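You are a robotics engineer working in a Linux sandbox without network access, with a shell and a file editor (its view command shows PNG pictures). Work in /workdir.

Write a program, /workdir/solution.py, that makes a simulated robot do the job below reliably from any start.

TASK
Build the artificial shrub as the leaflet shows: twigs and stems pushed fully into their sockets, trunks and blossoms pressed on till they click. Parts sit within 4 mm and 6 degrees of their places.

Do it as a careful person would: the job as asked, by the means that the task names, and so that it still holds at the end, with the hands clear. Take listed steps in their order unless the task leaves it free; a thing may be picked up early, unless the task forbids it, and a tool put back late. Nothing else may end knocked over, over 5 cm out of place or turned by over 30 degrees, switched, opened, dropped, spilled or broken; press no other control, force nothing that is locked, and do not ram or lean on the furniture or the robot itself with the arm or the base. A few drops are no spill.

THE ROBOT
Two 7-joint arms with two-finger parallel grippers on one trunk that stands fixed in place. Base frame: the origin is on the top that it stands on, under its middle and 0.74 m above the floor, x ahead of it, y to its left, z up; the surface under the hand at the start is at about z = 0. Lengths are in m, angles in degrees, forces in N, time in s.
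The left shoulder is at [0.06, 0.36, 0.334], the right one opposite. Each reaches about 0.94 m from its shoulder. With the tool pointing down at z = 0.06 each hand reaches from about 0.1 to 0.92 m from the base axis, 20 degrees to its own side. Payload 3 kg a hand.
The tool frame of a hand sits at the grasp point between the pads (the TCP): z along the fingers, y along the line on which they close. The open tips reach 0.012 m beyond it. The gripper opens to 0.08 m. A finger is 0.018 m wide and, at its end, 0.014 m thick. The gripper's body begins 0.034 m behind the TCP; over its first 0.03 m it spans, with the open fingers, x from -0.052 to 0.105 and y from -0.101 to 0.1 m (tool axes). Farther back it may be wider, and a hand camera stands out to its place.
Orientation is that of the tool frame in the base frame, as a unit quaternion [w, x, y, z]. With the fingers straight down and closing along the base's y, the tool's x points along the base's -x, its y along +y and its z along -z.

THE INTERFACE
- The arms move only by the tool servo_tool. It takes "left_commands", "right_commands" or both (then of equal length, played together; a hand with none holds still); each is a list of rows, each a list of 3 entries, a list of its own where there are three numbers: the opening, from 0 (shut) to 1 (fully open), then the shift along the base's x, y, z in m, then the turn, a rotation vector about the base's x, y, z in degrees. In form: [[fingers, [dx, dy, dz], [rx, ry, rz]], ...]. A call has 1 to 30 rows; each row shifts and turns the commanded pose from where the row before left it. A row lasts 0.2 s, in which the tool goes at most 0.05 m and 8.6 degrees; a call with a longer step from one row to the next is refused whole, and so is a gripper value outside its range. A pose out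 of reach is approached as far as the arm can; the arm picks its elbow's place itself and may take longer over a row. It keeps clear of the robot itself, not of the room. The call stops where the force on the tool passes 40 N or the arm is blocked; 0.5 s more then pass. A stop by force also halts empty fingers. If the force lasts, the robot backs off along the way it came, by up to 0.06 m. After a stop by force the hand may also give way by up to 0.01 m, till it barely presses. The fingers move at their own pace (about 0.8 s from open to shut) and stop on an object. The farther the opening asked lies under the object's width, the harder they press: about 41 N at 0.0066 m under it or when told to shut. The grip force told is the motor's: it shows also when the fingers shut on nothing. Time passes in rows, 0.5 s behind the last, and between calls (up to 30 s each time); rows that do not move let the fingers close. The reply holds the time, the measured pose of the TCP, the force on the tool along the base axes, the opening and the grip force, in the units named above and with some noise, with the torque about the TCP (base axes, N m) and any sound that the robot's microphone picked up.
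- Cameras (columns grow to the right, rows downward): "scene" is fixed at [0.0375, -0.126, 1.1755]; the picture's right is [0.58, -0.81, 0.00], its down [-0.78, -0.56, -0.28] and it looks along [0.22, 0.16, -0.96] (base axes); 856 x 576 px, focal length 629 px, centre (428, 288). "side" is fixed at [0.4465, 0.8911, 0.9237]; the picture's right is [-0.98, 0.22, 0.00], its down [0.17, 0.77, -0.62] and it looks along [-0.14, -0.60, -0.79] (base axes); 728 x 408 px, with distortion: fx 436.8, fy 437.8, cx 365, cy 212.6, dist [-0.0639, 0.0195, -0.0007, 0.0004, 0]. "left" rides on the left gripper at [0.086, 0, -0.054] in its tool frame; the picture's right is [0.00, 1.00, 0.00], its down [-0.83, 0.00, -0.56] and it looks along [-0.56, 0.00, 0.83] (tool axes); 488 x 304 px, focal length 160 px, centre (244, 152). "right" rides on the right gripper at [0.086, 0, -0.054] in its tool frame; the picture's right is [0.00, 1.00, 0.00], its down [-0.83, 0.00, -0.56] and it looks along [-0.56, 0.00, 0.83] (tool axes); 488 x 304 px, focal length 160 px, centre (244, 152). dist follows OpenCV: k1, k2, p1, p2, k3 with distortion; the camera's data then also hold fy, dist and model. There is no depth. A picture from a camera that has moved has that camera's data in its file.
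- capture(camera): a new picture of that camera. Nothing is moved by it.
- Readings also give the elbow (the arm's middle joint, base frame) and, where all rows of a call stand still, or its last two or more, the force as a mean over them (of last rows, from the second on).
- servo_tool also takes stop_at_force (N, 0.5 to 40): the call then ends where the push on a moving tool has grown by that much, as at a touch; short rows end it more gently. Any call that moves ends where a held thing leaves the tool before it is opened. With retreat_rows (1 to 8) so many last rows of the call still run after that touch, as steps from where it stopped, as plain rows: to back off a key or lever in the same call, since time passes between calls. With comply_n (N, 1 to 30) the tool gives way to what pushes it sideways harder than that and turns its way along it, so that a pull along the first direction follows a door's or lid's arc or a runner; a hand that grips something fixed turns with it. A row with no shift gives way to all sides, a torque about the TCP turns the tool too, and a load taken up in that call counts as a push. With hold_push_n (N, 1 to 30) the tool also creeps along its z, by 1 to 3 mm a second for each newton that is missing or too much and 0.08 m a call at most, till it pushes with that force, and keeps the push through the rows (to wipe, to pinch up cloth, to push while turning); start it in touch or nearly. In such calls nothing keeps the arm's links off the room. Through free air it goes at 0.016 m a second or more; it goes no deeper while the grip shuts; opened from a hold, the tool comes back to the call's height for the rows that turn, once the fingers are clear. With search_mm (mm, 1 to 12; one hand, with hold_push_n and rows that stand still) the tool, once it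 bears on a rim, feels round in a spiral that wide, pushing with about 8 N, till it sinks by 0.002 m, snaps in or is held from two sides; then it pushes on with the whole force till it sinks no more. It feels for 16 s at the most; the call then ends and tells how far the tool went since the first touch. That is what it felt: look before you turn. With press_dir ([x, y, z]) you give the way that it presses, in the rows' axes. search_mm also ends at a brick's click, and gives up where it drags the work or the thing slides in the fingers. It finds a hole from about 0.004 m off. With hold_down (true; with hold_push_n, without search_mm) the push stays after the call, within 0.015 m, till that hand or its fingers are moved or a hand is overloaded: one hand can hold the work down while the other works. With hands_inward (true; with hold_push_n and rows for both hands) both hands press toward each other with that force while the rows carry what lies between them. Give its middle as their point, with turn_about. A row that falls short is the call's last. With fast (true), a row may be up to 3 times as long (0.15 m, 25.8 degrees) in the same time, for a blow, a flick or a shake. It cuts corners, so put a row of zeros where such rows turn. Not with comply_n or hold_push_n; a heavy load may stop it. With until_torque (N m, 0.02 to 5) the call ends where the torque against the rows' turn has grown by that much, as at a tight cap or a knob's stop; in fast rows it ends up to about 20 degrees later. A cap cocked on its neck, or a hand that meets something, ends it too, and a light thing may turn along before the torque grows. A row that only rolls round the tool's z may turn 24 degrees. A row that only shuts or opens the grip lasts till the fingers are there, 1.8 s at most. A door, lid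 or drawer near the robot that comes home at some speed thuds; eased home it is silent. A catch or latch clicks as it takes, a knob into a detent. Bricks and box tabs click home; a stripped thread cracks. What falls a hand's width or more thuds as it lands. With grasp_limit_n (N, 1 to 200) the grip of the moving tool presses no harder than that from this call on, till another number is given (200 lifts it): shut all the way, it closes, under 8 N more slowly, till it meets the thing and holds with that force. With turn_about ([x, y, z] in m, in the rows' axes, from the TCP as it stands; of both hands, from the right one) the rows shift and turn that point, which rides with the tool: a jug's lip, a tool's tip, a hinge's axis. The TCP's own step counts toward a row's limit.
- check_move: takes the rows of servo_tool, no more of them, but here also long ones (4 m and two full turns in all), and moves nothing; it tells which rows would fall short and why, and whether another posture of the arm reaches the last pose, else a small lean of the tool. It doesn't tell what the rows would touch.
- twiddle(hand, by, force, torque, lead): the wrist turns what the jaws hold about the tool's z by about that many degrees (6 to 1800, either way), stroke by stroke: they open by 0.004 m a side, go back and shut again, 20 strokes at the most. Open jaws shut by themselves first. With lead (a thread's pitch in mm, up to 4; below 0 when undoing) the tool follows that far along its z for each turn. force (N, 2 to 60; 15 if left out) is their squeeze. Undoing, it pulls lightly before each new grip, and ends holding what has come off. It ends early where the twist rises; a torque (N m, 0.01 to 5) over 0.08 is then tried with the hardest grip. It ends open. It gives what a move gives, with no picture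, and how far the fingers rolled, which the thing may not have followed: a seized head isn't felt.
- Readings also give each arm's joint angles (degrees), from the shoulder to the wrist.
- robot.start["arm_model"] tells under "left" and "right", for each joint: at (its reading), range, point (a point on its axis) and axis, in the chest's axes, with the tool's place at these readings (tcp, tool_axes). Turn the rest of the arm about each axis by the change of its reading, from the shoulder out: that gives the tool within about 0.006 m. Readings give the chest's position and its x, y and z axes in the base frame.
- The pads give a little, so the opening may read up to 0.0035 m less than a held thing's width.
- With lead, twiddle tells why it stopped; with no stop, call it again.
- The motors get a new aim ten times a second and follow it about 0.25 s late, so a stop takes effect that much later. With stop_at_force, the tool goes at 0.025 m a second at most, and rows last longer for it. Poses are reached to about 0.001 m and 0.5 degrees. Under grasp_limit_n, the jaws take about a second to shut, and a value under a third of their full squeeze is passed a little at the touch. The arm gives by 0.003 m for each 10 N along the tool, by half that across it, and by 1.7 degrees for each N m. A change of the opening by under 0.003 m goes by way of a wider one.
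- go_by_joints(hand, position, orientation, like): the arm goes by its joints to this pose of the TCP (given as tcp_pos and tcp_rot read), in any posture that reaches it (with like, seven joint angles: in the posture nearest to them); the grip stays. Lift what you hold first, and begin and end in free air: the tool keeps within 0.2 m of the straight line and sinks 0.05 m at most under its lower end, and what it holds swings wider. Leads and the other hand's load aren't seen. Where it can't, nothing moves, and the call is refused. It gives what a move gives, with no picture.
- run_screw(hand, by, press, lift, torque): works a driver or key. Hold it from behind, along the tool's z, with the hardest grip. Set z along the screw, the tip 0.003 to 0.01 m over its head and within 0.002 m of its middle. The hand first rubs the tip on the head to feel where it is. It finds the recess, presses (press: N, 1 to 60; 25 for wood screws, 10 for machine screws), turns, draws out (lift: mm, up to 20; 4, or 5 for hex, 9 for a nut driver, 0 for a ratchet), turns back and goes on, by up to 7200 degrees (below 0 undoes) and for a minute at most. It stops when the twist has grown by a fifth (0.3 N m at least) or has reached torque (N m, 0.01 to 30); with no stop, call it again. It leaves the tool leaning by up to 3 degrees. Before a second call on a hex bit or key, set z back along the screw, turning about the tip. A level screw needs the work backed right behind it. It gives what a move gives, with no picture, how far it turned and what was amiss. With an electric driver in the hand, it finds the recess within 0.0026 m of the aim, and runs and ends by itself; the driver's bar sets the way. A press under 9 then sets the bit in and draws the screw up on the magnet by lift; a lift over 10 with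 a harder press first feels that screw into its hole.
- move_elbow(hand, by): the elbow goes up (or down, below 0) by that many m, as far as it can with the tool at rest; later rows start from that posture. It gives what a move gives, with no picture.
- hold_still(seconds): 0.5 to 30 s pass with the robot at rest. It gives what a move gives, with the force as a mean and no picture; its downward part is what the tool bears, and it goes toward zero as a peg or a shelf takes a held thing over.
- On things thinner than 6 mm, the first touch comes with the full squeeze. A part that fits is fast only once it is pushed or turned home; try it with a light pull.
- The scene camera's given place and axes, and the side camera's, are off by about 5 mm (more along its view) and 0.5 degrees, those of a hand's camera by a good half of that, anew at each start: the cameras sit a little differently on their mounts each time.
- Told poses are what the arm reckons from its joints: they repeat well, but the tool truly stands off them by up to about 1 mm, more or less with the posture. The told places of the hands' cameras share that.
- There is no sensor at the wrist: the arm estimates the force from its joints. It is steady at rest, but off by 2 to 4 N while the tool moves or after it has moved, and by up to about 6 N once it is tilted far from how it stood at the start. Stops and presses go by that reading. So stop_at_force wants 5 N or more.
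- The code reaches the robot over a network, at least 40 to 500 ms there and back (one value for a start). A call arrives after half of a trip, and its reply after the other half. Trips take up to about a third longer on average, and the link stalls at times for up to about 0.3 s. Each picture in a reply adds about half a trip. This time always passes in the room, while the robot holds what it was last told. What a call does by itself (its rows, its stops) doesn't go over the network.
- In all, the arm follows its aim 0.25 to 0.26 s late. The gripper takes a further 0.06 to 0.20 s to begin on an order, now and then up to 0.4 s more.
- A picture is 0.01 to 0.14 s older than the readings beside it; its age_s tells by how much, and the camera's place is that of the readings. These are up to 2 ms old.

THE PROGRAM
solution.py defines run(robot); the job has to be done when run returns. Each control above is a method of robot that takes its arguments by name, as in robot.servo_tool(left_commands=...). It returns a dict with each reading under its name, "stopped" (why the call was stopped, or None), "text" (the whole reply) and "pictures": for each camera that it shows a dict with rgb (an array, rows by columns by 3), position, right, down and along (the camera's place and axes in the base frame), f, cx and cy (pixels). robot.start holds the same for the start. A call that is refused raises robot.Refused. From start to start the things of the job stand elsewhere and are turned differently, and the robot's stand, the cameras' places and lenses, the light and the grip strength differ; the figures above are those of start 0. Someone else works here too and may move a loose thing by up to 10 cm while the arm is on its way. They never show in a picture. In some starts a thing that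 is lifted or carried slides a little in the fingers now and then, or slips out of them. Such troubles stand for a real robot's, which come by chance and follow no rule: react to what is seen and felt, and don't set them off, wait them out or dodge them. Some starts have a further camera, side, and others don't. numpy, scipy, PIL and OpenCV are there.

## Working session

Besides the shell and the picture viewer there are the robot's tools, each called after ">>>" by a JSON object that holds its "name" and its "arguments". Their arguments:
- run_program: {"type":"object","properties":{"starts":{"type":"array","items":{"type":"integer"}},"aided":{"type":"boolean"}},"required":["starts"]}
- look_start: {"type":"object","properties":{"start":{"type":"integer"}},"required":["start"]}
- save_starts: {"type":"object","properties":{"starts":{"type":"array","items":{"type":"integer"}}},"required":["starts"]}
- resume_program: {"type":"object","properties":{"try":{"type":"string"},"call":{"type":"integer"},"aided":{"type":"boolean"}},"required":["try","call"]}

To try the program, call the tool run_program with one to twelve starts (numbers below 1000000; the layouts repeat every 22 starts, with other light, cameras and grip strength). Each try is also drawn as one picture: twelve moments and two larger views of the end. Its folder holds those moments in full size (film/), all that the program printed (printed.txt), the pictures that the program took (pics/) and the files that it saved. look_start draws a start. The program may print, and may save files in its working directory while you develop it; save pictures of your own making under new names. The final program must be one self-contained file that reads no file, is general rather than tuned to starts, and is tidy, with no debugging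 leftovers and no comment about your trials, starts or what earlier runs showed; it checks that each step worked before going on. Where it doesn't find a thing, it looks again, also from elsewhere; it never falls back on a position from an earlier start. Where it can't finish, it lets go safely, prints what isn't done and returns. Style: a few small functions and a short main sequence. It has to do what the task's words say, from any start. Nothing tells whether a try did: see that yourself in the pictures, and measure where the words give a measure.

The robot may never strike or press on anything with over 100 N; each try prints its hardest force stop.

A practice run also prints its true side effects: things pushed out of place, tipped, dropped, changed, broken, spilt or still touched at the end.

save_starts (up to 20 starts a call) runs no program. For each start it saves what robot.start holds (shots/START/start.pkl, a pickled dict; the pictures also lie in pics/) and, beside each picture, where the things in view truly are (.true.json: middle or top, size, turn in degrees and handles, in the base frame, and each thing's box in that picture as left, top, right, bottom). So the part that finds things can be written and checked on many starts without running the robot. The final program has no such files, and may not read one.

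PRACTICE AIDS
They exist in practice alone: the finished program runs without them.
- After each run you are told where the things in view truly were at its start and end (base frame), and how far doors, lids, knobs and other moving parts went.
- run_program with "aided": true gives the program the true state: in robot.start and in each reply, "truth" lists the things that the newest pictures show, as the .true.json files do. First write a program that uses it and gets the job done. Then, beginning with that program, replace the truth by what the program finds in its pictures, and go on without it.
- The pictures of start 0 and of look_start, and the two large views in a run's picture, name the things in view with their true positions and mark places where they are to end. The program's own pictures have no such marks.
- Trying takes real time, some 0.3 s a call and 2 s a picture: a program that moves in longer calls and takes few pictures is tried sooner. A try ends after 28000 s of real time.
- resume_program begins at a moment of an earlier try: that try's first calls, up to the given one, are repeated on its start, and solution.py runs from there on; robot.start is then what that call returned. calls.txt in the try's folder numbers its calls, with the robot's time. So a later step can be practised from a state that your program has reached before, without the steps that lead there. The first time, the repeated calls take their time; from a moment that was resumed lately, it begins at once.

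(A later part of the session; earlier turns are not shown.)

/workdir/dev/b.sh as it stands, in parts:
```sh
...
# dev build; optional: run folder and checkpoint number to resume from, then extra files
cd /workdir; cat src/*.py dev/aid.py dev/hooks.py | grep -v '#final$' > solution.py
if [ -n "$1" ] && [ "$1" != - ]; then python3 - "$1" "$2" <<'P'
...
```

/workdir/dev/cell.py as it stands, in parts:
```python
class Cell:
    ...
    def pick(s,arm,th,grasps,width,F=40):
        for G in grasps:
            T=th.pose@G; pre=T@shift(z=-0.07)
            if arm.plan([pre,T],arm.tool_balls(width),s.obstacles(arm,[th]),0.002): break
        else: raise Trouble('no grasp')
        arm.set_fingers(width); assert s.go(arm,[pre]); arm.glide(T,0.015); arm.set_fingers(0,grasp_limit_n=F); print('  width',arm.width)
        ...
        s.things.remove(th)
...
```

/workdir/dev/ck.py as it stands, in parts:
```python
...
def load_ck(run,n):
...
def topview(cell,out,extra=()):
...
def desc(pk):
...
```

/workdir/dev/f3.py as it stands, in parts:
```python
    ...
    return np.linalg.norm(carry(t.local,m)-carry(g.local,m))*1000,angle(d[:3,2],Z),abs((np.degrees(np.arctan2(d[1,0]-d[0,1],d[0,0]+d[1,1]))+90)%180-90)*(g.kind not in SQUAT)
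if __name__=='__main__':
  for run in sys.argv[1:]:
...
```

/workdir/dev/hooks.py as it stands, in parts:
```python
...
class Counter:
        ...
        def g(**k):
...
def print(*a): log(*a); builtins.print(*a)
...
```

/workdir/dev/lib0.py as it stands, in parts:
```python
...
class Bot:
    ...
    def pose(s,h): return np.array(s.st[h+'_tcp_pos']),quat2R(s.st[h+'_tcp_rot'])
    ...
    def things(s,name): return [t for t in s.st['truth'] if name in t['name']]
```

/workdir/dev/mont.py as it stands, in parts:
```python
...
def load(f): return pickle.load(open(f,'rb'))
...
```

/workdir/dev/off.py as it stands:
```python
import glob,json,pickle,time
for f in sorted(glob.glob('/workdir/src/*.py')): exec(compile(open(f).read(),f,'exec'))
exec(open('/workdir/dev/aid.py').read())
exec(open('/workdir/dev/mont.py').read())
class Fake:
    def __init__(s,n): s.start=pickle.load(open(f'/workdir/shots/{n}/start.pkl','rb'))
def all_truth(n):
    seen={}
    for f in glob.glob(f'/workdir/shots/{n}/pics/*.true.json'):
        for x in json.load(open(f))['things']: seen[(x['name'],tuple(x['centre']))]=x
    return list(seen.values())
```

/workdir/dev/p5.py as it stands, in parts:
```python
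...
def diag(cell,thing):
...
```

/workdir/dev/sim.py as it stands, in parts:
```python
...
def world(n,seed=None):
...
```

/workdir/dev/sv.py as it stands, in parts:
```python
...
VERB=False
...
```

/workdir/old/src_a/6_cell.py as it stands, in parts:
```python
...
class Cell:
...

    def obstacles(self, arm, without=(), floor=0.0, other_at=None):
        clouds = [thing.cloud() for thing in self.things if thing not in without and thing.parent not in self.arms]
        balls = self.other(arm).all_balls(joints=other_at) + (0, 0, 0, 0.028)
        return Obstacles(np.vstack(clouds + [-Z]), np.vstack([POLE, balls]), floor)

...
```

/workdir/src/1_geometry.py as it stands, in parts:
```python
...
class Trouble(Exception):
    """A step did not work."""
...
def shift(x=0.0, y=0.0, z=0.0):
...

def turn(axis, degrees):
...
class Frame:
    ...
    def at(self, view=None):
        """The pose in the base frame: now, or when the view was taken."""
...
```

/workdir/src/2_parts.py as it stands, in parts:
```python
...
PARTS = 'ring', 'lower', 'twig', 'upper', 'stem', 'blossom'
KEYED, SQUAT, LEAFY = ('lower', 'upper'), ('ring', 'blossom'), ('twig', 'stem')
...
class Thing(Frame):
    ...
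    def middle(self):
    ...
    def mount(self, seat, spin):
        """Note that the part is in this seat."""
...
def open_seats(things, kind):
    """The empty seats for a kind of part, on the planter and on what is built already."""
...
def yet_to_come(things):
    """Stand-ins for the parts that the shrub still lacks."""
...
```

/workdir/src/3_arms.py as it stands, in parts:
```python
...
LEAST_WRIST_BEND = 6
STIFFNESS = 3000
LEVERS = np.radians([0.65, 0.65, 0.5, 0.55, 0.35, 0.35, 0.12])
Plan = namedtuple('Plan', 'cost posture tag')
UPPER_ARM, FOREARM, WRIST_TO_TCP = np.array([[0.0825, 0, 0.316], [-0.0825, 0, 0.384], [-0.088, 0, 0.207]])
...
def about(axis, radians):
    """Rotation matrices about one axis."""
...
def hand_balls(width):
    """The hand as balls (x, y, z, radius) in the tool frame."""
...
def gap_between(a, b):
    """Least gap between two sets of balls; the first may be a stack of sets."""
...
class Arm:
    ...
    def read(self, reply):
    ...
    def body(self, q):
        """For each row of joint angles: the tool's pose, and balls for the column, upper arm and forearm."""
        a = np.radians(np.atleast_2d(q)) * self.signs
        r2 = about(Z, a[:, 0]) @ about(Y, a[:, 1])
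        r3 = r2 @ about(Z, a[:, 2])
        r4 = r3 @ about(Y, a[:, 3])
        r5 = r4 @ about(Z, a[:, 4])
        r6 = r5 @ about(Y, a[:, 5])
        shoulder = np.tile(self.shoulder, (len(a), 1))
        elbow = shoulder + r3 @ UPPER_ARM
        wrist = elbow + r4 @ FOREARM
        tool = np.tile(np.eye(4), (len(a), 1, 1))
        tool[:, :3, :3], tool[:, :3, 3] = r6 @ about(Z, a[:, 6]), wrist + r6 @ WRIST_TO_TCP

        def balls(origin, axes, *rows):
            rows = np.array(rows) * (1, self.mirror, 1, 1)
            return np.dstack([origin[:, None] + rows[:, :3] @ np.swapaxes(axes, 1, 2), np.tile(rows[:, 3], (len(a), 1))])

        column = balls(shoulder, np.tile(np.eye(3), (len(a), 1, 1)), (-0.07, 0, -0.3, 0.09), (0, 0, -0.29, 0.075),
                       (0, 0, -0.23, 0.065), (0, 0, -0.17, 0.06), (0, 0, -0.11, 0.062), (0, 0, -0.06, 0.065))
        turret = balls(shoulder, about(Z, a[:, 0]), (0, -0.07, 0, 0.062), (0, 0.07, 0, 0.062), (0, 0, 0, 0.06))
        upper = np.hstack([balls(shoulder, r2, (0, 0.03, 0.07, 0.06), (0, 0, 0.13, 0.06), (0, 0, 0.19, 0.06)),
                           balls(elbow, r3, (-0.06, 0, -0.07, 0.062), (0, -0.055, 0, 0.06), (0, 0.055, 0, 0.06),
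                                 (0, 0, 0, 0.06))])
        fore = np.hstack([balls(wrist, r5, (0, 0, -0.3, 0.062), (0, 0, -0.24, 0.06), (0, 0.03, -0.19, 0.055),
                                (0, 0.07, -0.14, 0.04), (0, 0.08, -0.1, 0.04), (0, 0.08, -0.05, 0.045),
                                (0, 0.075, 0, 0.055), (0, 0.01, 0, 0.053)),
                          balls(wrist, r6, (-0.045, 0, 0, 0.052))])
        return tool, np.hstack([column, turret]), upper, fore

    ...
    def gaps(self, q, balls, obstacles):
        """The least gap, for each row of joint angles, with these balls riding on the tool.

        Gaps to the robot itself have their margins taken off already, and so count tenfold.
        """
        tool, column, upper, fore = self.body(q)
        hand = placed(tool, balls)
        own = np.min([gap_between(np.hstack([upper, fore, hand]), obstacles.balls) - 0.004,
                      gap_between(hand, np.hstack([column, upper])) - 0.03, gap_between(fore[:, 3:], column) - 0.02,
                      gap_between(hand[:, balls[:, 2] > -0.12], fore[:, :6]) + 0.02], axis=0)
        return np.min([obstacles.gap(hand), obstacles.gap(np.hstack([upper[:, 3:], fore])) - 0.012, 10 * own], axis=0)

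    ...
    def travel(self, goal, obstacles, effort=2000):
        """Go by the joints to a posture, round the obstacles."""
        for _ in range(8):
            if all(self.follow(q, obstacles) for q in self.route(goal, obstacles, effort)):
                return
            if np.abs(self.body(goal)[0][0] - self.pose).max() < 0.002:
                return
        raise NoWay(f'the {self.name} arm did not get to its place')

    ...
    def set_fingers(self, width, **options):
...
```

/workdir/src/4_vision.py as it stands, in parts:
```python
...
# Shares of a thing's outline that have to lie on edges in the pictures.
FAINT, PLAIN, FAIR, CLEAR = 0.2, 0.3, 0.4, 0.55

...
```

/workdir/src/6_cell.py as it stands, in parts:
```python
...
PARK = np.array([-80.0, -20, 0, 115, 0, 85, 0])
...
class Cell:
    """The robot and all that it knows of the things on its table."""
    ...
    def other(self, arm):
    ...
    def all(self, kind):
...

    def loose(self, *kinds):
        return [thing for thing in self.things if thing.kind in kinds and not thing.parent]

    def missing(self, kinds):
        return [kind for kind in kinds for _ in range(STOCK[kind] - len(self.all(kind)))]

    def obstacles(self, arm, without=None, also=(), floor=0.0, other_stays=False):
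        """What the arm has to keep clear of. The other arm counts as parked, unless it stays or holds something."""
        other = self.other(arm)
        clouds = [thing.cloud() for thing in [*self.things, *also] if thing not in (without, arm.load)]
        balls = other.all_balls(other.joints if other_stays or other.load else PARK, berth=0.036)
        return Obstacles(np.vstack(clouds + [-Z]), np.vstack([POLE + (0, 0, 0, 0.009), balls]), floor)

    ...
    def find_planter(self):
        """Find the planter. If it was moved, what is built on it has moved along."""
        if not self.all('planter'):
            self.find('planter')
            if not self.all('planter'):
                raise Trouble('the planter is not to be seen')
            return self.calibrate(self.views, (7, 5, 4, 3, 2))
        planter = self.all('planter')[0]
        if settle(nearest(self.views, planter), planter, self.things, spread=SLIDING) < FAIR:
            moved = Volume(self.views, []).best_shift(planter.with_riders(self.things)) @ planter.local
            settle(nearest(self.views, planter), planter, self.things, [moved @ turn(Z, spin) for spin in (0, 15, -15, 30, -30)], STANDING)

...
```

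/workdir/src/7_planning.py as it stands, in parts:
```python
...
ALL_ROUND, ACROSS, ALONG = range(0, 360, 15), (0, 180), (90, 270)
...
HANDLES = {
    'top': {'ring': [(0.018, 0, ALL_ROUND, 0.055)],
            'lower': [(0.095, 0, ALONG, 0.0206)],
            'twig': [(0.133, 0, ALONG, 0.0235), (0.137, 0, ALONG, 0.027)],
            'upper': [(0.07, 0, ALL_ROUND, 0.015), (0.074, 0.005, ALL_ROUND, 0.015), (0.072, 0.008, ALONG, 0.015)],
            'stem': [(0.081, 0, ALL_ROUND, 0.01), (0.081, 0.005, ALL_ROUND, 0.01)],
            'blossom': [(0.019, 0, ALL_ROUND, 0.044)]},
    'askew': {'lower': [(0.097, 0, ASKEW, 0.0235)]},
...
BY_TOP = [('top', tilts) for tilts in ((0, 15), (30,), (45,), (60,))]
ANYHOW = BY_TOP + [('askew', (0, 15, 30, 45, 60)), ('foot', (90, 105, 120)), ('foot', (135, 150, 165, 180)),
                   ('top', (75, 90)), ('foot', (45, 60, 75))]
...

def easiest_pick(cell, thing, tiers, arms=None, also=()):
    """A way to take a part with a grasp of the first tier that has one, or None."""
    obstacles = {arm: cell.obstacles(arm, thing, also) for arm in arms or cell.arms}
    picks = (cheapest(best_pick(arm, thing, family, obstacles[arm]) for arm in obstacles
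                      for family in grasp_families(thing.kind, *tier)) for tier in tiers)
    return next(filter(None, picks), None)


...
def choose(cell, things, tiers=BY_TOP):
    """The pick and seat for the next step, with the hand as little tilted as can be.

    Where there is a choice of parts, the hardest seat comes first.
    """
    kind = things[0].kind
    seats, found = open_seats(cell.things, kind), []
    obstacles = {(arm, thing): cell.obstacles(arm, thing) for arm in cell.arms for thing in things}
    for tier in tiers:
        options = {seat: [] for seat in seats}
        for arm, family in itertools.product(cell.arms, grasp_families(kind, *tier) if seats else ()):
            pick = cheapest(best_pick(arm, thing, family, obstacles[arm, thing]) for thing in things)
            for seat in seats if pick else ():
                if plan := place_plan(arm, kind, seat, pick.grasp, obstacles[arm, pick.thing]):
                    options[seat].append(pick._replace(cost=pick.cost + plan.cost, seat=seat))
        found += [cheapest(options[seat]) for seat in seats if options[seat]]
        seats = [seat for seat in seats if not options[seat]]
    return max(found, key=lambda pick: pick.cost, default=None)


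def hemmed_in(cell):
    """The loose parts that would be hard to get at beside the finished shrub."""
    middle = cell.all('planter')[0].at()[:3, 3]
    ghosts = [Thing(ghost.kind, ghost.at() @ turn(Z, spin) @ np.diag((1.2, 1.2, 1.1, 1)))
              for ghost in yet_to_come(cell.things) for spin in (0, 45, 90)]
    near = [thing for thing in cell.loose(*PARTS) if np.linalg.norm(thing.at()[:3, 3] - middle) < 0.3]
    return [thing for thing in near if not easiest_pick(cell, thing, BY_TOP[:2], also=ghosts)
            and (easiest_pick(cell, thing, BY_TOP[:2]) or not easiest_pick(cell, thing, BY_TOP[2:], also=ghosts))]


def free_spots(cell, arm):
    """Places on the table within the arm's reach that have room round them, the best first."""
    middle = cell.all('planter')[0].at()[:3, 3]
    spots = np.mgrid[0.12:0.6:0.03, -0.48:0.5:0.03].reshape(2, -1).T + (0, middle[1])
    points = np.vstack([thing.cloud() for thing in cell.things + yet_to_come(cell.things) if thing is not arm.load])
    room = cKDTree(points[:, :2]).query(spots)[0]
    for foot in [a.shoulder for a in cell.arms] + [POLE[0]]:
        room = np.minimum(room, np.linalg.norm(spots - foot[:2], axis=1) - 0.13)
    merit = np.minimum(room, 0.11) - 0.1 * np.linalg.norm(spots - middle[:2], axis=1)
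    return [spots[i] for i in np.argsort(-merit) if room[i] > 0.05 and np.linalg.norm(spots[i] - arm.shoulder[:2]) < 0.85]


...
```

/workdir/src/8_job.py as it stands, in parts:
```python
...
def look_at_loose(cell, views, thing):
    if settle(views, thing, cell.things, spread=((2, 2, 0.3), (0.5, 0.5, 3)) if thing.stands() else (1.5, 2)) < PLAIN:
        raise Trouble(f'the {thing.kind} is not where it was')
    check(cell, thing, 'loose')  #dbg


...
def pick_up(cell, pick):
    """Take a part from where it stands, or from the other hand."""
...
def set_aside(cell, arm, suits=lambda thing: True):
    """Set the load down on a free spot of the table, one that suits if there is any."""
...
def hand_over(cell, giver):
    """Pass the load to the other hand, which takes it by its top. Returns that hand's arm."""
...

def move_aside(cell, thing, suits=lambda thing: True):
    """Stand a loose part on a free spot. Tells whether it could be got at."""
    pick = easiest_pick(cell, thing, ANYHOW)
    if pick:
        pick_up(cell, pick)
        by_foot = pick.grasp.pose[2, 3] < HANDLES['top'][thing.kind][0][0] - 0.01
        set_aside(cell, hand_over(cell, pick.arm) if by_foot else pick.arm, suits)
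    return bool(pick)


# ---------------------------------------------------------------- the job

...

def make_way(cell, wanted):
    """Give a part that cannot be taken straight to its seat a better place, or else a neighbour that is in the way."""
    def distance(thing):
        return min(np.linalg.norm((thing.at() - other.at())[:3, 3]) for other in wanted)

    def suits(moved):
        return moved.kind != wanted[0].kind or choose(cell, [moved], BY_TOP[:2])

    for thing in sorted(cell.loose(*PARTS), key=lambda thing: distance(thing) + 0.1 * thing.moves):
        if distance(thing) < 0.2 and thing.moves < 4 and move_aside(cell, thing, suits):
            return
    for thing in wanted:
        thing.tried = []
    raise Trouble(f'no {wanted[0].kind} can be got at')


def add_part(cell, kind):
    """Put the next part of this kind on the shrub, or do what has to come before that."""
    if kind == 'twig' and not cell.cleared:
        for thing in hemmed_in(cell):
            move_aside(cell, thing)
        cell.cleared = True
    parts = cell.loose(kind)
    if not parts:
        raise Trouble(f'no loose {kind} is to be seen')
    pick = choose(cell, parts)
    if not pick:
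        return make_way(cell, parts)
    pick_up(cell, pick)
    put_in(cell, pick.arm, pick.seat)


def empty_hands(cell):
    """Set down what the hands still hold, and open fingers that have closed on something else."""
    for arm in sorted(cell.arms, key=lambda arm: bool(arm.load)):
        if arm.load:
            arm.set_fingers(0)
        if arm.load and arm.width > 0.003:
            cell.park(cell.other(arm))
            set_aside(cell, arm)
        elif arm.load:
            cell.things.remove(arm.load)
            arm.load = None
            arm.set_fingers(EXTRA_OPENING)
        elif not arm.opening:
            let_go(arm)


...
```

```bash
cd /workdir; export OMP_NUM_THREADS=1 OPENBLAS_NUM_THREADS=1; python3 - <<'E'
s=open('src/3_arms.py').read()
old=s[s.index("        column = balls(shoulder, np.tile"):s.index("        return tool, np.hstack([column, turret]), upper, fore")]
new='''        column = balls(shoulder, np.tile(np.eye(3), (len(a), 1, 1)), (-0.068, 0.008, -0.3, 0.082),
                       (0.007, 0.006, -0.282, 0.073), (0.005, 0.006, -0.228, 0.075), (0, 0, -0.173, 0.06))
        turret = balls(shoulder, about(Z, a[:, 0]), (0, -0.012, -0.112, 0.06), (0, -0.005, -0.055, 0.066),
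                       (0, -0.073, 0, 0.055), (0, 0.073, 0, 0.055), (0, 0, 0, 0.06))
        upper = np.hstack([balls(shoulder, r2, (0, 0.03, 0.07, 0.056), (0, 0, 0.13, 0.06), (0, 0, 0.19, 0.06)),
                           balls(elbow, r3, (-0.06, 0, -0.07, 0.062), (0, -0.055, 0, 0.06), (0, 0.055, 0, 0.06),
                                 (0, 0, 0, 0.06))])
        fore = np.hstack([balls(wrist, r5, (0, 0, -0.3, 0.064), (0, 0, -0.24, 0.062), (0, 0.03, -0.19, 0.055),
                                (0, 0.07, -0.14, 0.04), (0, 0.08, -0.1, 0.04), (0, 0.08, -0.05, 0.042),
                                (0, 0.073, 0, 0.052), (0, -0.006, -0.004, 0.058)),
                          balls(wrist, r6, (-0.045, 0, 0, 0.052))])
'''
s=s.replace(old,new)
s=s.replace("gap_between(hand, np.hstack([column, upper])) - 0.03, gap_between(fore[:, 3:], column) - 0.02,",
"gap_between(hand, np.hstack([column, upper])) - BERTH, gap_between(fore[:, 2:], column) - BERTH,")
s=s.replace("STIFFNESS = 3000\n","STIFFNESS = 3000\nBERTH = 0.029\n")
open('src/3_arms.py','w').write(s)
s=open('src/6_cell.py').read().replace("berth=0.036","berth=BERTH - 0.004"); open('src/6_cell.py','w').write(s)
E
cat > dev/cal5.py <<'E'
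exec(open('/workdir/dev/ck.py').read())
D=[d for d in pickle.load(open('/workdir/runs/038_start49/data.pkl','rb')) if 'meet' in d['txt']]
cell=Cell(Fake(5)); G=[]
for d in D:
    arm=cell.arms[d['arm']=='right']; o=cell.other(arm); o.joints=d['qo']; o.width=.08
    ob=cell.obstacles(arm,other_stays=True,floor=-1); ob.gap=lambda b:np.ones(len(b))
    G.append((d['own'],100*arm.gaps(d['q'],hand_balls(d['w']),ob)[0]))
G=np.array(G)
for o in (1,0): print(np.percentile(G[G[:,0]==o,1],[0,5,25,50,75,90,95,100]).round(1))
arm=cell.arms[0]; ob=cell.obstacles(arm); ob.gap=lambda b:np.ones(len(b))
print(100*arm.gaps(np.array([[81.9,-80.8,-104.3,165.5,-40.1,93.9,-105.6],[-116.1,-83.5,107,174.1,75.6,81.1,-87.9],[48.5,2.4,38.6,164.9,3.8,74.5,6.7],[75.2,-69.6,-104.9,161,-34,95.1,-102.2],[45.4,60.2,-82.4,161.7,56.4,117.2,-34.9],[11.6,-43.9,74.2,171.8,48.5,86.2,-194.9],[-117,-81,82,157,55,123,-36]]),hand_balls(.064),ob))
E
python3 dev/cal5.py; grep -n "off\|refused\|Setback" runs/037_start56/log.txt | cut -c1-200 | head -30
```

```text
[-26.9 -21.9  -9.9  -7.4  -4.1  -1.7  -1.2   0. ]
[-27.4 -18.8  -8.3  -5.   -2.2   0.2   0.6   2.7]
[-0.7091 -1.5941 -4.3434 -4.7122 -0.4927 -0.0075 17.0084]
35: 137 #70 Setback: the ring is not where it was.
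259: 572 #364 off left [-105.  -91.   75.  151.   38.  122.  -32.] [-103.  -84.   74.  152.   36.  118.  -28.]
260: 573 #365 off left [-118.  -87.   83.  157.   56.  128.  -39.] [-117.  -80.   82.  157.   55.  123.  -36.]
261: 574 #366 off left [-118.  -87.   83.  157.   56.  128.  -39.] [-117.  -81.   82.  157.   55.  123.  -36.]
262: 575 #367 off left [-118.  -87.   83.  157.   56.  128.  -39.] [-117.  -81.   82.  157.   55.  123.  -36.]
263: 576 #368 off left [-118.  -87.   83.  157.   56.  128.  -39.] [-117.  -81.   82.  157.   55.  123.  -36.]
264: 577 #369 off left [-118.  -87.   83.  157.   56.  128.  -39.] [-117.  -81.   82.  157.   55.  123.  -36.]
265: 578 #370 off left [-118.  -87.   83.  157.   56.  128.  -39.] [-117.  -81.   82.  157.   55.  123.  -36.]
266: 579 #371 off left [-118.  -87.   83.  157.   56.  128.  -39.] [-117.  -81.   82.  157.   55.  123.  -36.]
267: 579 #371 Setback: the left arm did not get to its place.
```

```bash
cd /workdir; export OMP_NUM_THREADS=1 OPENBLAS_NUM_THREADS=1; sed -i 's/if np.abs(self.body(goal)\[0\]\[0\] - self.pose).max() < 0.002:/if np.abs(self.body(goal)[0][0] - self.pose).max() < 0.015:/' src/3_arms.py
cat > dev/map1.py <<'E'
exec(open('/workdir/dev/ck.py').read())
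import sys
def shrub(py,upto='blossom',g=np.random.default_rng(0)):
    cell=Cell(Fake(5)); p=Thing('planter',shift(.32,py)@turn(Z,-90)); cell.things=[p]
    for a in cell.arms: a.joints=PARK.copy(); a.aim=a.pose=a.body(PARK)[0][0]
    for kind in PARTS[:PARTS.index(upto)]:
        for seat in open_seats(cell.things,kind):
            t=Thing(kind,None); t.mount(seat,g.uniform(0,360)*(kind in LEAFY)); cell.things.append(t)
    return cell
if __name__=='__main__':
  kind=sys.argv[1]
  for py in map(float,sys.argv[2:]):
    cell=shrub(py,kind); builtins.print('py',py,'cols y from .30 to -.5 step .025')
    for x in np.arange(.5,0,-.025):
        row=''
        for y in np.arange(.3,-.51,-.025):
            if np.hypot(x-.32,y-py)<.085 or np.hypot(x-.06,abs(y)-.36)<.105 or np.hypot(x,y)<.075: row+=' '; continue
            if np.hypot(x-.32,y-py)>.26 and np.hypot(x-.06,abs(y)-.36)>.26 and x>.15: row+='.'; continue
            t=Thing(kind,shift(x,y)); cell.things.append(t)
            row+=next((str(i) for i,tier in enumerate(ANYHOW) if easiest_pick(cell,t,[tier])),'#'); cell.things.remove(t)
        builtins.print('%.3f'%x,*row,flush=True)
E
(python3 dev/map1.py blossom -0.15 > tmp/m1.txt &  python3 dev/map1.py blossom -0.05 > tmp/m2.txt; wait); cat tmp/m1.txt tmp/m2.txt
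```

```text
py -0.15 cols y from .30 to -.5 step .025
0.500 . . . . . . . . . . . 0 0 0 0 0 0 0 0 0 0 0 0 0 0 0 . . . . . . .
0.475 . . . . . . . . . . 0 0 0 0 0 0 0 0 1 0 0 0 0 0 0 0 0 . . . . . .
0.450 . . . . . . . . . 0 0 0 0 0 0 0 0 1 1 1 0 0 0 0 0 0 0 0 . . . . .
0.425 . . . . . . . . . 0 0 0 0 0 0 0 0 1 # 1 1 1 0 0 0 0 0 0 . . . . .
0.400 . . . . . . . . . 0 0 0 0 0 0 1 1       1 1 1 0 0 0 0 0 . . . . .
0.375 . . . . . . . . 0 0 0 0 0 1 1 1           1 1 1 0 0 0 0 0 . . . .
0.350 . . . . . . . . 0 0 0 0 1 1 #               # 1 1 0 0 0 0 . . . .
0.325 . . . . . . . . 0 0 0 1 # # #               # # # 1 1 1 0 . . . .
0.300 0 0 . . . . . . 0 0 0 1 1 # #               # # 1 1 1 1 0 0 0 . .
0.275 0 0 0 0 . . . . 0 0 0 0 1 1 1 1           # # # 2 1 1 1 1 0 0 0 0
0.250 0 0 0 0 0 . . . 0 0 0 0 0 0 0 1 2       # # # # 2 2 1 1 1 1 1 0 0
0.225 0 0 0 0 0 0 . . . 0 0 0 0 0 0 0 1 1 # # # # # # # 2 2 2 1 1 1 1 0
0.200 0 0 0 0 0 0 0 . . 0 0 0 0 0 0 0 0 1 1 # # # # # # # # 2 2 2 1 1 1
0.175 # 1 0 0 0 0 0 . . . 0 0 0 0 0 0 0 0 2 2 # # # # # # # # # # 2 1 1
0.150 # # 1 0 0 0 0 0 0 0 0 0 0 0 0 0 0 0 0 1 1 2 # # #         # # 2 1
0.125   # # 0 0 0 0 0 0 0 0 1 1 1 0 0 0 0 0 0 0 2 # #             # 2 2
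0.100     # 1 0 0 0 0 0 0 1 # # 2 # 0 0 0 0 0 2 # #                 # 2
0.075     # 1 0 0 0 0 0 0 2 #   # # 0 0 0 0 0 0 # #                 # 2
0.050     # 1 0 0 0 0 0 1           1 0 0 0 0 2 # #                 # 2
0.025     # 1 0 0 0 0 0 1           1 0 0 0 0 0 # #                 # 2
py -0.05 cols y from .30 to -.5 step .025
0.500 . . . . . . . 0 0 0 0 0 0 0 0 0 0 0 0 0 0 0 . . . . . . . . . . .
0.475 . . . . . . 0 0 0 0 0 0 0 0 0 0 0 0 0 0 0 0 0 . . . . . . . . . .
0.450 . . . . . 0 0 0 0 0 0 0 0 1 1 1 0 0 0 0 0 0 0 0 . . . . . . . . .
0.425 . . . . . 0 0 0 0 0 0 0 0 1 1 1 1 0 0 0 0 0 0 0 . . . . . . . . .
0.400 . . . . . 0 0 0 0 0 0 1 1       1 1 0 0 0 0 0 0 . . . . . . . . .
0.375 . . . . 0 0 0 0 0 1 1 1           1 1 0 0 0 0 0 0 . . . . . . . .
0.350 . . . . 0 0 0 0 1 1 #               # 1 1 0 0 0 0 . . . . . . . .
0.325 . . . . 0 0 0 1 # # #               # # # 1 0 0 0 . . . . . . . .
0.300 0 0 . . 0 0 0 1 1 # #               # # # 1 1 1 0 0 0 0 0 0 0 . .
0.275 0 0 0 0 0 0 0 0 1 1 1 1           # # # 2 1 0 0 0 1 1 0 0 0 0 0 0
0.250 0 0 0 0 0 0 0 0 0 0 1 1 2       # # # # 2 2 0 0 0 1 1 1 1 1 1 0 0
0.225 0 0 0 0 0 0 0 0 0 0 0 0 1 1 # # # # # # # 0 0 0 0 0 1 1 1 1 1 1 0
0.200 0 0 0 0 0 0 0 0 0 0 0 0 0 1 1 # 0 2 # 2 0 0 0 0 0 1 # 2 2 2 1 1 1
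0.175 # 1 0 0 0 0 0 0 0 0 0 0 0 0 # # 0 1 0 0 0 0 0 1 # # # # # # 2 1 1
0.150 # # 1 0 0 0 0 0 0 0 0 0 # # # 0 0 0 0 0 0 0 1 # #         # # 2 1
0.125   # # 0 0 0 0 0 0 0 0 1 2 # 1 1 0 0 0 0 0 0 # #             # 2 2
0.100     # 1 0 0 0 0 0 0 1 # # # 1 # 0 0 0 0 0 # #                 # 2
0.075     # # 0 0 0 0 0 0 # #   # # 1 0 0 0 0 0 # #                 # 2
0.050     # 1 0 0 0 0 0 1           1 0 0 0 0 0 # #                 # 2
0.025     # 1 0 0 0 0 0 1           1 0 0 0 0 0 # #                 # 2
```

```bash
cd /workdir; export OMP_NUM_THREADS=1 OPENBLAS_NUM_THREADS=1; python3 - <<'E'
def sub(path,*pairs):
    s=open(path).read()
    for a,b in pairs:
        assert s.count(a)==1,(path,a,s.count(a))
        s=s.replace(a,b)
    open(path,'w').write(s)
sub('src/4_vision.py',("FAINT, PLAIN, FAIR, CLEAR = 0.2,","FAINT, PLAIN, FAIR, CLEAR = 0.15,"))
sub('src/6_cell.py',("def obstacles(self, arm, without=None,","def obstacles(self, arm, without=(),"),("if thing not in (without, arm.load)]","if thing not in (*without, arm.load)]"),
("    def missing(self, kinds):",'''    def parts_near(self, thing, reach):
        """The other loose parts round a thing, the nearest first."""
        distances = {part: np.linalg.norm(part.middle() - thing.middle()) for part in self.loose(*PARTS) if part is not thing}
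        return [part for part in sorted(distances, key=distances.get) if distances[part] < reach]

    def missing(self, kinds):'''))
s=open('src/7_planning.py').read()
old=s[s.index("def hemmed_in(cell):"):s.index("def free_spots(")]
sub('src/7_planning.py',
("'blossom': [(0.019, 0, ALL_ROUND, 0.044)]},","'blossom': [(0.019, 0, ALL_ROUND, 0.044), (0.017, 0.007, ALL_ROUND, 0.044)]},"),
("def easiest_pick(cell, thing, tiers, arms=None, also=()):","def easiest_pick(cell, thing, tiers, arms=None, without=(), also=()):"),
("cell.obstacles(arm, thing, also) for arm","cell.obstacles(arm, [thing, *without], also) for arm"),
("cell.obstacles(arm, thing) for arm in cell.arms for thing","cell.obstacles(arm, [thing]) for arm in cell.arms for thing"),
(old,'''def is_hemmed_in(cell, thing):
    """Whether a loose part will be hard to get at beside the shrub when its turn comes."""
    kinds = PARTS[:PARTS.index(thing.kind) + 1]
    ghosts = [Thing(ghost.kind, ghost.at() @ turn(Z, spin) @ np.diag((1.2, 1.2, 1.1, 1)))
              for ghost in yet_to_come(cell.things) if ghost.kind in kinds for spin in (0, 45, 90)]
    then = dict(without=cell.loose(*kinds), also=ghosts)
    if easiest_pick(cell, thing, BY_TOP[:2], **then):
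        return False
    return bool(easiest_pick(cell, thing, BY_TOP[:2])) or not easiest_pick(cell, thing, BY_TOP[2:], **then)


def in_the_way(cell, thing):
    """A neighbour that has to go before this part can be taken, or None."""
    near = cell.parts_near(thing, 0.25)
    if near and easiest_pick(cell, thing, ANYHOW, without=near):
        return next((near[i] for i in range(len(near)) if easiest_pick(cell, thing, ANYHOW, without=near[:i + 1])), None)
    return None


'''))
s=open('src/8_job.py').read()
old1=s[s.index("def move_aside("):s.index("# ---------------------------------------------------------------- the job")]
old2=s[s.index("def make_way("):s.index("def add_part(")]
sub('src/8_job.py',
("else (1.5, 2)) < PLAIN:","else (1.5, 2)) < FAINT:"),
("            arm.set_fingers(0)\n","            arm.set_fingers(0, stop_at_force=40)\n"),
(old1,'''def move_aside(cell, thing, suits=lambda thing: True, waiting=()):
    """Stand a loose part on a free spot, after any that are in its way. Tells whether it could be got at."""
    while not (pick := easiest_pick(cell, thing, ANYHOW)):
        neighbour = in_the_way(cell, thing)
        if not neighbour or neighbour in waiting or not move_aside(cell, neighbour, waiting=(*waiting, thing)):
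            return False
        waiting = (*waiting, neighbour)
    pick_up(cell, pick)
    by_foot = pick.grasp.pose[2, 3] < HANDLES['top'][thing.kind][0][0] - 0.01
    set_aside(cell, hand_over(cell, pick.arm) if by_foot else pick.arm, suits)
    return True


'''),
(old2,'''def make_way(cell, wanted):
    """Give a part that cannot be taken straight to its seat a better place, or else one that stands by the planter."""
    def suits(moved):
        return moved.kind != wanted[0].kind or choose(cell, [moved], BY_TOP[:2])

    for thing in sorted(dict.fromkeys(wanted + cell.parts_near(cell.planter(), 0.2)), key=lambda thing: thing.moves):
        if thing.moves < 4 and move_aside(cell, thing, suits):
            return
    for thing in wanted:
        thing.tried = []
    raise Trouble(f'no {wanted[0].kind} can be got at')


'''),
('''        for thing in hemmed_in(cell):
            move_aside(cell, thing)
''','''        for thing in cell.parts_near(cell.planter(), 0.32):
            if is_hemmed_in(cell, thing):
                move_aside(cell, thing)
'''))
import re,glob
for f in glob.glob('src/*.py'):
    s=open(f).read(); s=s.replace("cell.all('planter')[0]","cell.planter()").replace("self.all('planter')[0]","self.planter()"); open(f,'w').write(s)
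sub('src/6_cell.py',("    def loose(self, *kinds):","    def planter(self):\n        return self.all('planter')[0]\n\n    def loose(self, *kinds):"))
E
(python3 dev/sim.py 0 1 2 3 4 5 6 7 8 9 10 > tmp/s1.txt 2>&1 & python3 dev/sim.py 11 12 13 14 15 16 17 18 19 20 21 > tmp/s2.txt 2>&1; wait); cat tmp/s1.txt tmp/s2.txt | cut -c1-300
```

```text
0 ok 37s hops 123 path 53 riR-15 loL-60 >aside loR0 stR0 >aside twR15 >aside twR15 twL-15 twL0 twL-15 upR0 (r68) stL-15 stL0 stR0 blL-15 blL15 blL30 (r85)
1 ok 42s hops 112 path 50 riR0 loR15 twR0 >aside twL-15 twR15 (r67) twL0 (r100) twL-30 upR15 (r160) stL-15 stL0 stL-15 blR15 blL0 blL0
2 ok 52s hops 125 path 57 riR-15 loR15 twR0 >aside stL15 >aside stL30 >aside twR-15 twR0 twL0 twR15 upL-15 stR-15 stR0 stL0 blR-15 blL0 (r168) blR15
3 ok 56s hops 127 path 57 riR-15 loR15 >aside (r68) loR0 upR0 >aside blL0 >aside stL0 >aside twR-15 twR15 twL-15 (r91) twR0 upL0 stL-15 stL15 (r162) stR-15 blL0 blR15 blR-15
4 ok 45s hops 118 path 54 riL15 loR0 twR0 >aside twR0 >aside blL0 >aside twR-15 twR15 twL-15 (r147) twL0 upR-15 stR-15 stR0 stL-15 blL0 blR0 blR-45
5 ok 47s hops 113 path 55 riL0 loR15 upR0 >aside twL-15 twL0 twR15 twL-15 (r71) upL0 stR15 stL0 stL0 blR0 blL15 blL-15
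6 ok 46s hops 121 path 57 riR-15 loR-15 blL0 >aside blL15 >aside twR-15 twL0 twR0 (r96) twR0 upR-15 stR-15 stR-15 stR15 (r126) blR-15 blL0 blR-15
7 ok 45s hops 112 path 52 riR0 loL120f loR0 >aside loR0 twR0 >aside twL-15 twL0 twR15 twL-30 (r132) upL-30 stL-15 stL0 stL0 blL-15 blR0 blL30
8 ok 43s hops 113 path 53 riR-15 loL-45 stL0 >aside blR0 >aside twR0 >aside twL-15 twR0 twL15 (r184) twL15 upR0 (r63) (r69) stL-15 stL0 stL0 blL15 blL15 blL30
9 ok 52s hops 125 path 59 riL0 loR15 twR0 >aside twR0 >aside blL0 >aside (r65) twR-15 twR15 twL-15 twL0 upR0 stL-15 stL0 stR-45 blR-15 blR0 blL-15
10 ok 43s hops 111 path 47 riL15 loR0 twL-15 twL0 twR15 twR0 upR15 stR15 stL0 stL15 blR15 blL15 blR-15 (r505) (r183)
11 ok 42s hops 94 path 45 riL15 loL-30 stL0 >aside twR0 >aside twR0 twL-15 (r86) twL0 twL0 upL-15 stL-15 stL0 stL0 blL-15 blL0 blL15
12 ok 58s hops 124 path 60 riR-15 loR-15 >aside loR0 blL0 >aside (r113) twL0 (r75) >aside blL0 >aside twR-15 twR15 twL-15 twL-45 upR0 stL0 stL-15 stL15 blL0 blR0 blL0 (r71)
13 ok 58s hops 131 path 61 riL15 (r279) (r78) loL-30 upR0 >aside twR0 >aside twR0 >aside stL0 >aside (r97) twL-15 twL15 twL-15 twR0 upR0 stR15 stL0 stL-15 blR-15 blL-15 blL15
Setback: there is no free way for the left arm.
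Setback: there is no free way for the left arm.
14 ok 70s hops 109 path 48 riR0 loR30 twR0 >aside twL-15 twL0 twR-15 (r69) twL45 upR0 stR0 stL0 stL15 blL-15 (r76) blR-15 blL15 blL15 blL-30 (r881) (r66)
15 ok 43s hops 104 path 46 riR-15 loL0 blL-15 >aside (r82) twL0 >aside stL0 >aside blL15 >aside twR-15 twL0 twR0 (r90) twR0 upR0 stR-15 stR-15 stR-30 blR-15 blR0 blR-30
Setback: no blossom can be got at.
Setback: no blossom can be got at.
Setback: no blossom can be got at.
Setback: no blossom can be got at.
Setback: no blossom can be got at.
16 FAIL 59s hops 99 path 48 riL0 loR0 blL0 >aside twR-15 twR0 twL-15 (r144) twR0 upR0 stL-15 stR-15 stR-30 blL0 blL15 (r141)
17 ok 41s hops 102 path 48 riL-15 loR0 twL-15 twL0 twR0 twL0 (r64) upL-15 stL-15 stR0 (r68) stL0 blL-15 blL15 blL30
18 ok 42s hops 111 path 51 riL15 loR-15 twR0 >aside upR0 >aside twL-15 twL15 twR15 twL-15 upL0 stR15 stL0 stR15 blL15 blL15 blL30
19 ok 60s hops 125 path 53 riL15 loR-15 twR0 >aside twR0 >aside blR15 >aside twL-15 twL0 twL15 twL-60 upL0 stR0 stL0 stL0 blR-15 blL0 blR0 (r289)
20 ok 42s hops 109 path 53 riR-15 loR-90f loL0 >aside loL0 blL15 >aside stL15 >aside twR-15 twR0 twL0 (r67) twR0 upR15 stR-15 stR15 stR-15 (r89) blR15 blR0 blR-15
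21 ok 40s hops 117 path 54 riL0 loR-15 blL-15 >aside twL-15 twL0 twR15 twR30 upR-15 stR15 stL0 stR-15 blL-15 blL15 blR15 (r222) (r167)
```

```bash
cd /workdir; export OMP_NUM_THREADS=1 OPENBLAS_NUM_THREADS=1; cat > dev/t16.py <<'E'
import sys; sys.argv=['x']; __name__='m'
exec(open('/workdir/dev/sim.py').read())
exec('def topview'+open('/workdir/dev/ck.py').read().split('def topview')[1])
cell=world(16); add_part(cell,'ring'); add_part(cell,'lower')
topview(cell,'tmp/top.png'); print(cell.planter().at()[:3,3])
for t in cell.loose('blossom'):
    kinds=PARTS; ghosts=[Thing(g.kind,g.at()@turn(Z,s)@np.diag((1.2,1.2,1.1,1))) for g in yet_to_come(cell.things) for s in (0,45,90)]
    print(t.at()[:3,3].round(3),np.linalg.norm(t.middle()-cell.planter().middle()).round(3),is_hemmed_in(cell,t),desc(easiest_pick(cell,t,ANYHOW)),desc(easiest_pick(cell,t,ANYHOW,without=cell.loose(*PARTS))),desc(easiest_pick(cell,t,ANYHOW,without=cell.loose(*PARTS),also=ghosts)),in_the_way(cell,t))
E
python3 dev/t16.py
```

```text
[ 0.32 -0.05  0.  ]
[ 0.27  -0.195  0.   ] 0.155 True blossom left h19 tilt0 z[ 0. -0. -1.] cost -0.0 q[ 71.  31.  -2. 117.   2.  32.   1.] blossom left h19 tilt0 z[ 0. -0. -1.] cost -0.0 q[ 71.  31.  -2. 117.   2.  32.   1.] None <m.Thing object at 0x7fba82d44f30>
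[ 0.177 -0.42   0.   ] 0.397 True None None None None
[ 0.076 -0.214  0.   ] 0.295 False blossom left h24 tilt15 z[-0.15 -0.21 -0.97] cost 1.4 q[ 24.  48.  56. 126. -65.  28.   1.] blossom left h24 tilt15 z[-0.15 -0.21 -0.97] cost 1.4 q[ 24.  48.  56. 126. -65.  28.   1.] blossom left h19 tilt30 z[-0.17 -0.47 -0.87] cost 2.1 q[ 101.   28.   -9.  127.  106.   12. -119.] <m.Thing object at 0x7fba96f48f50>
```

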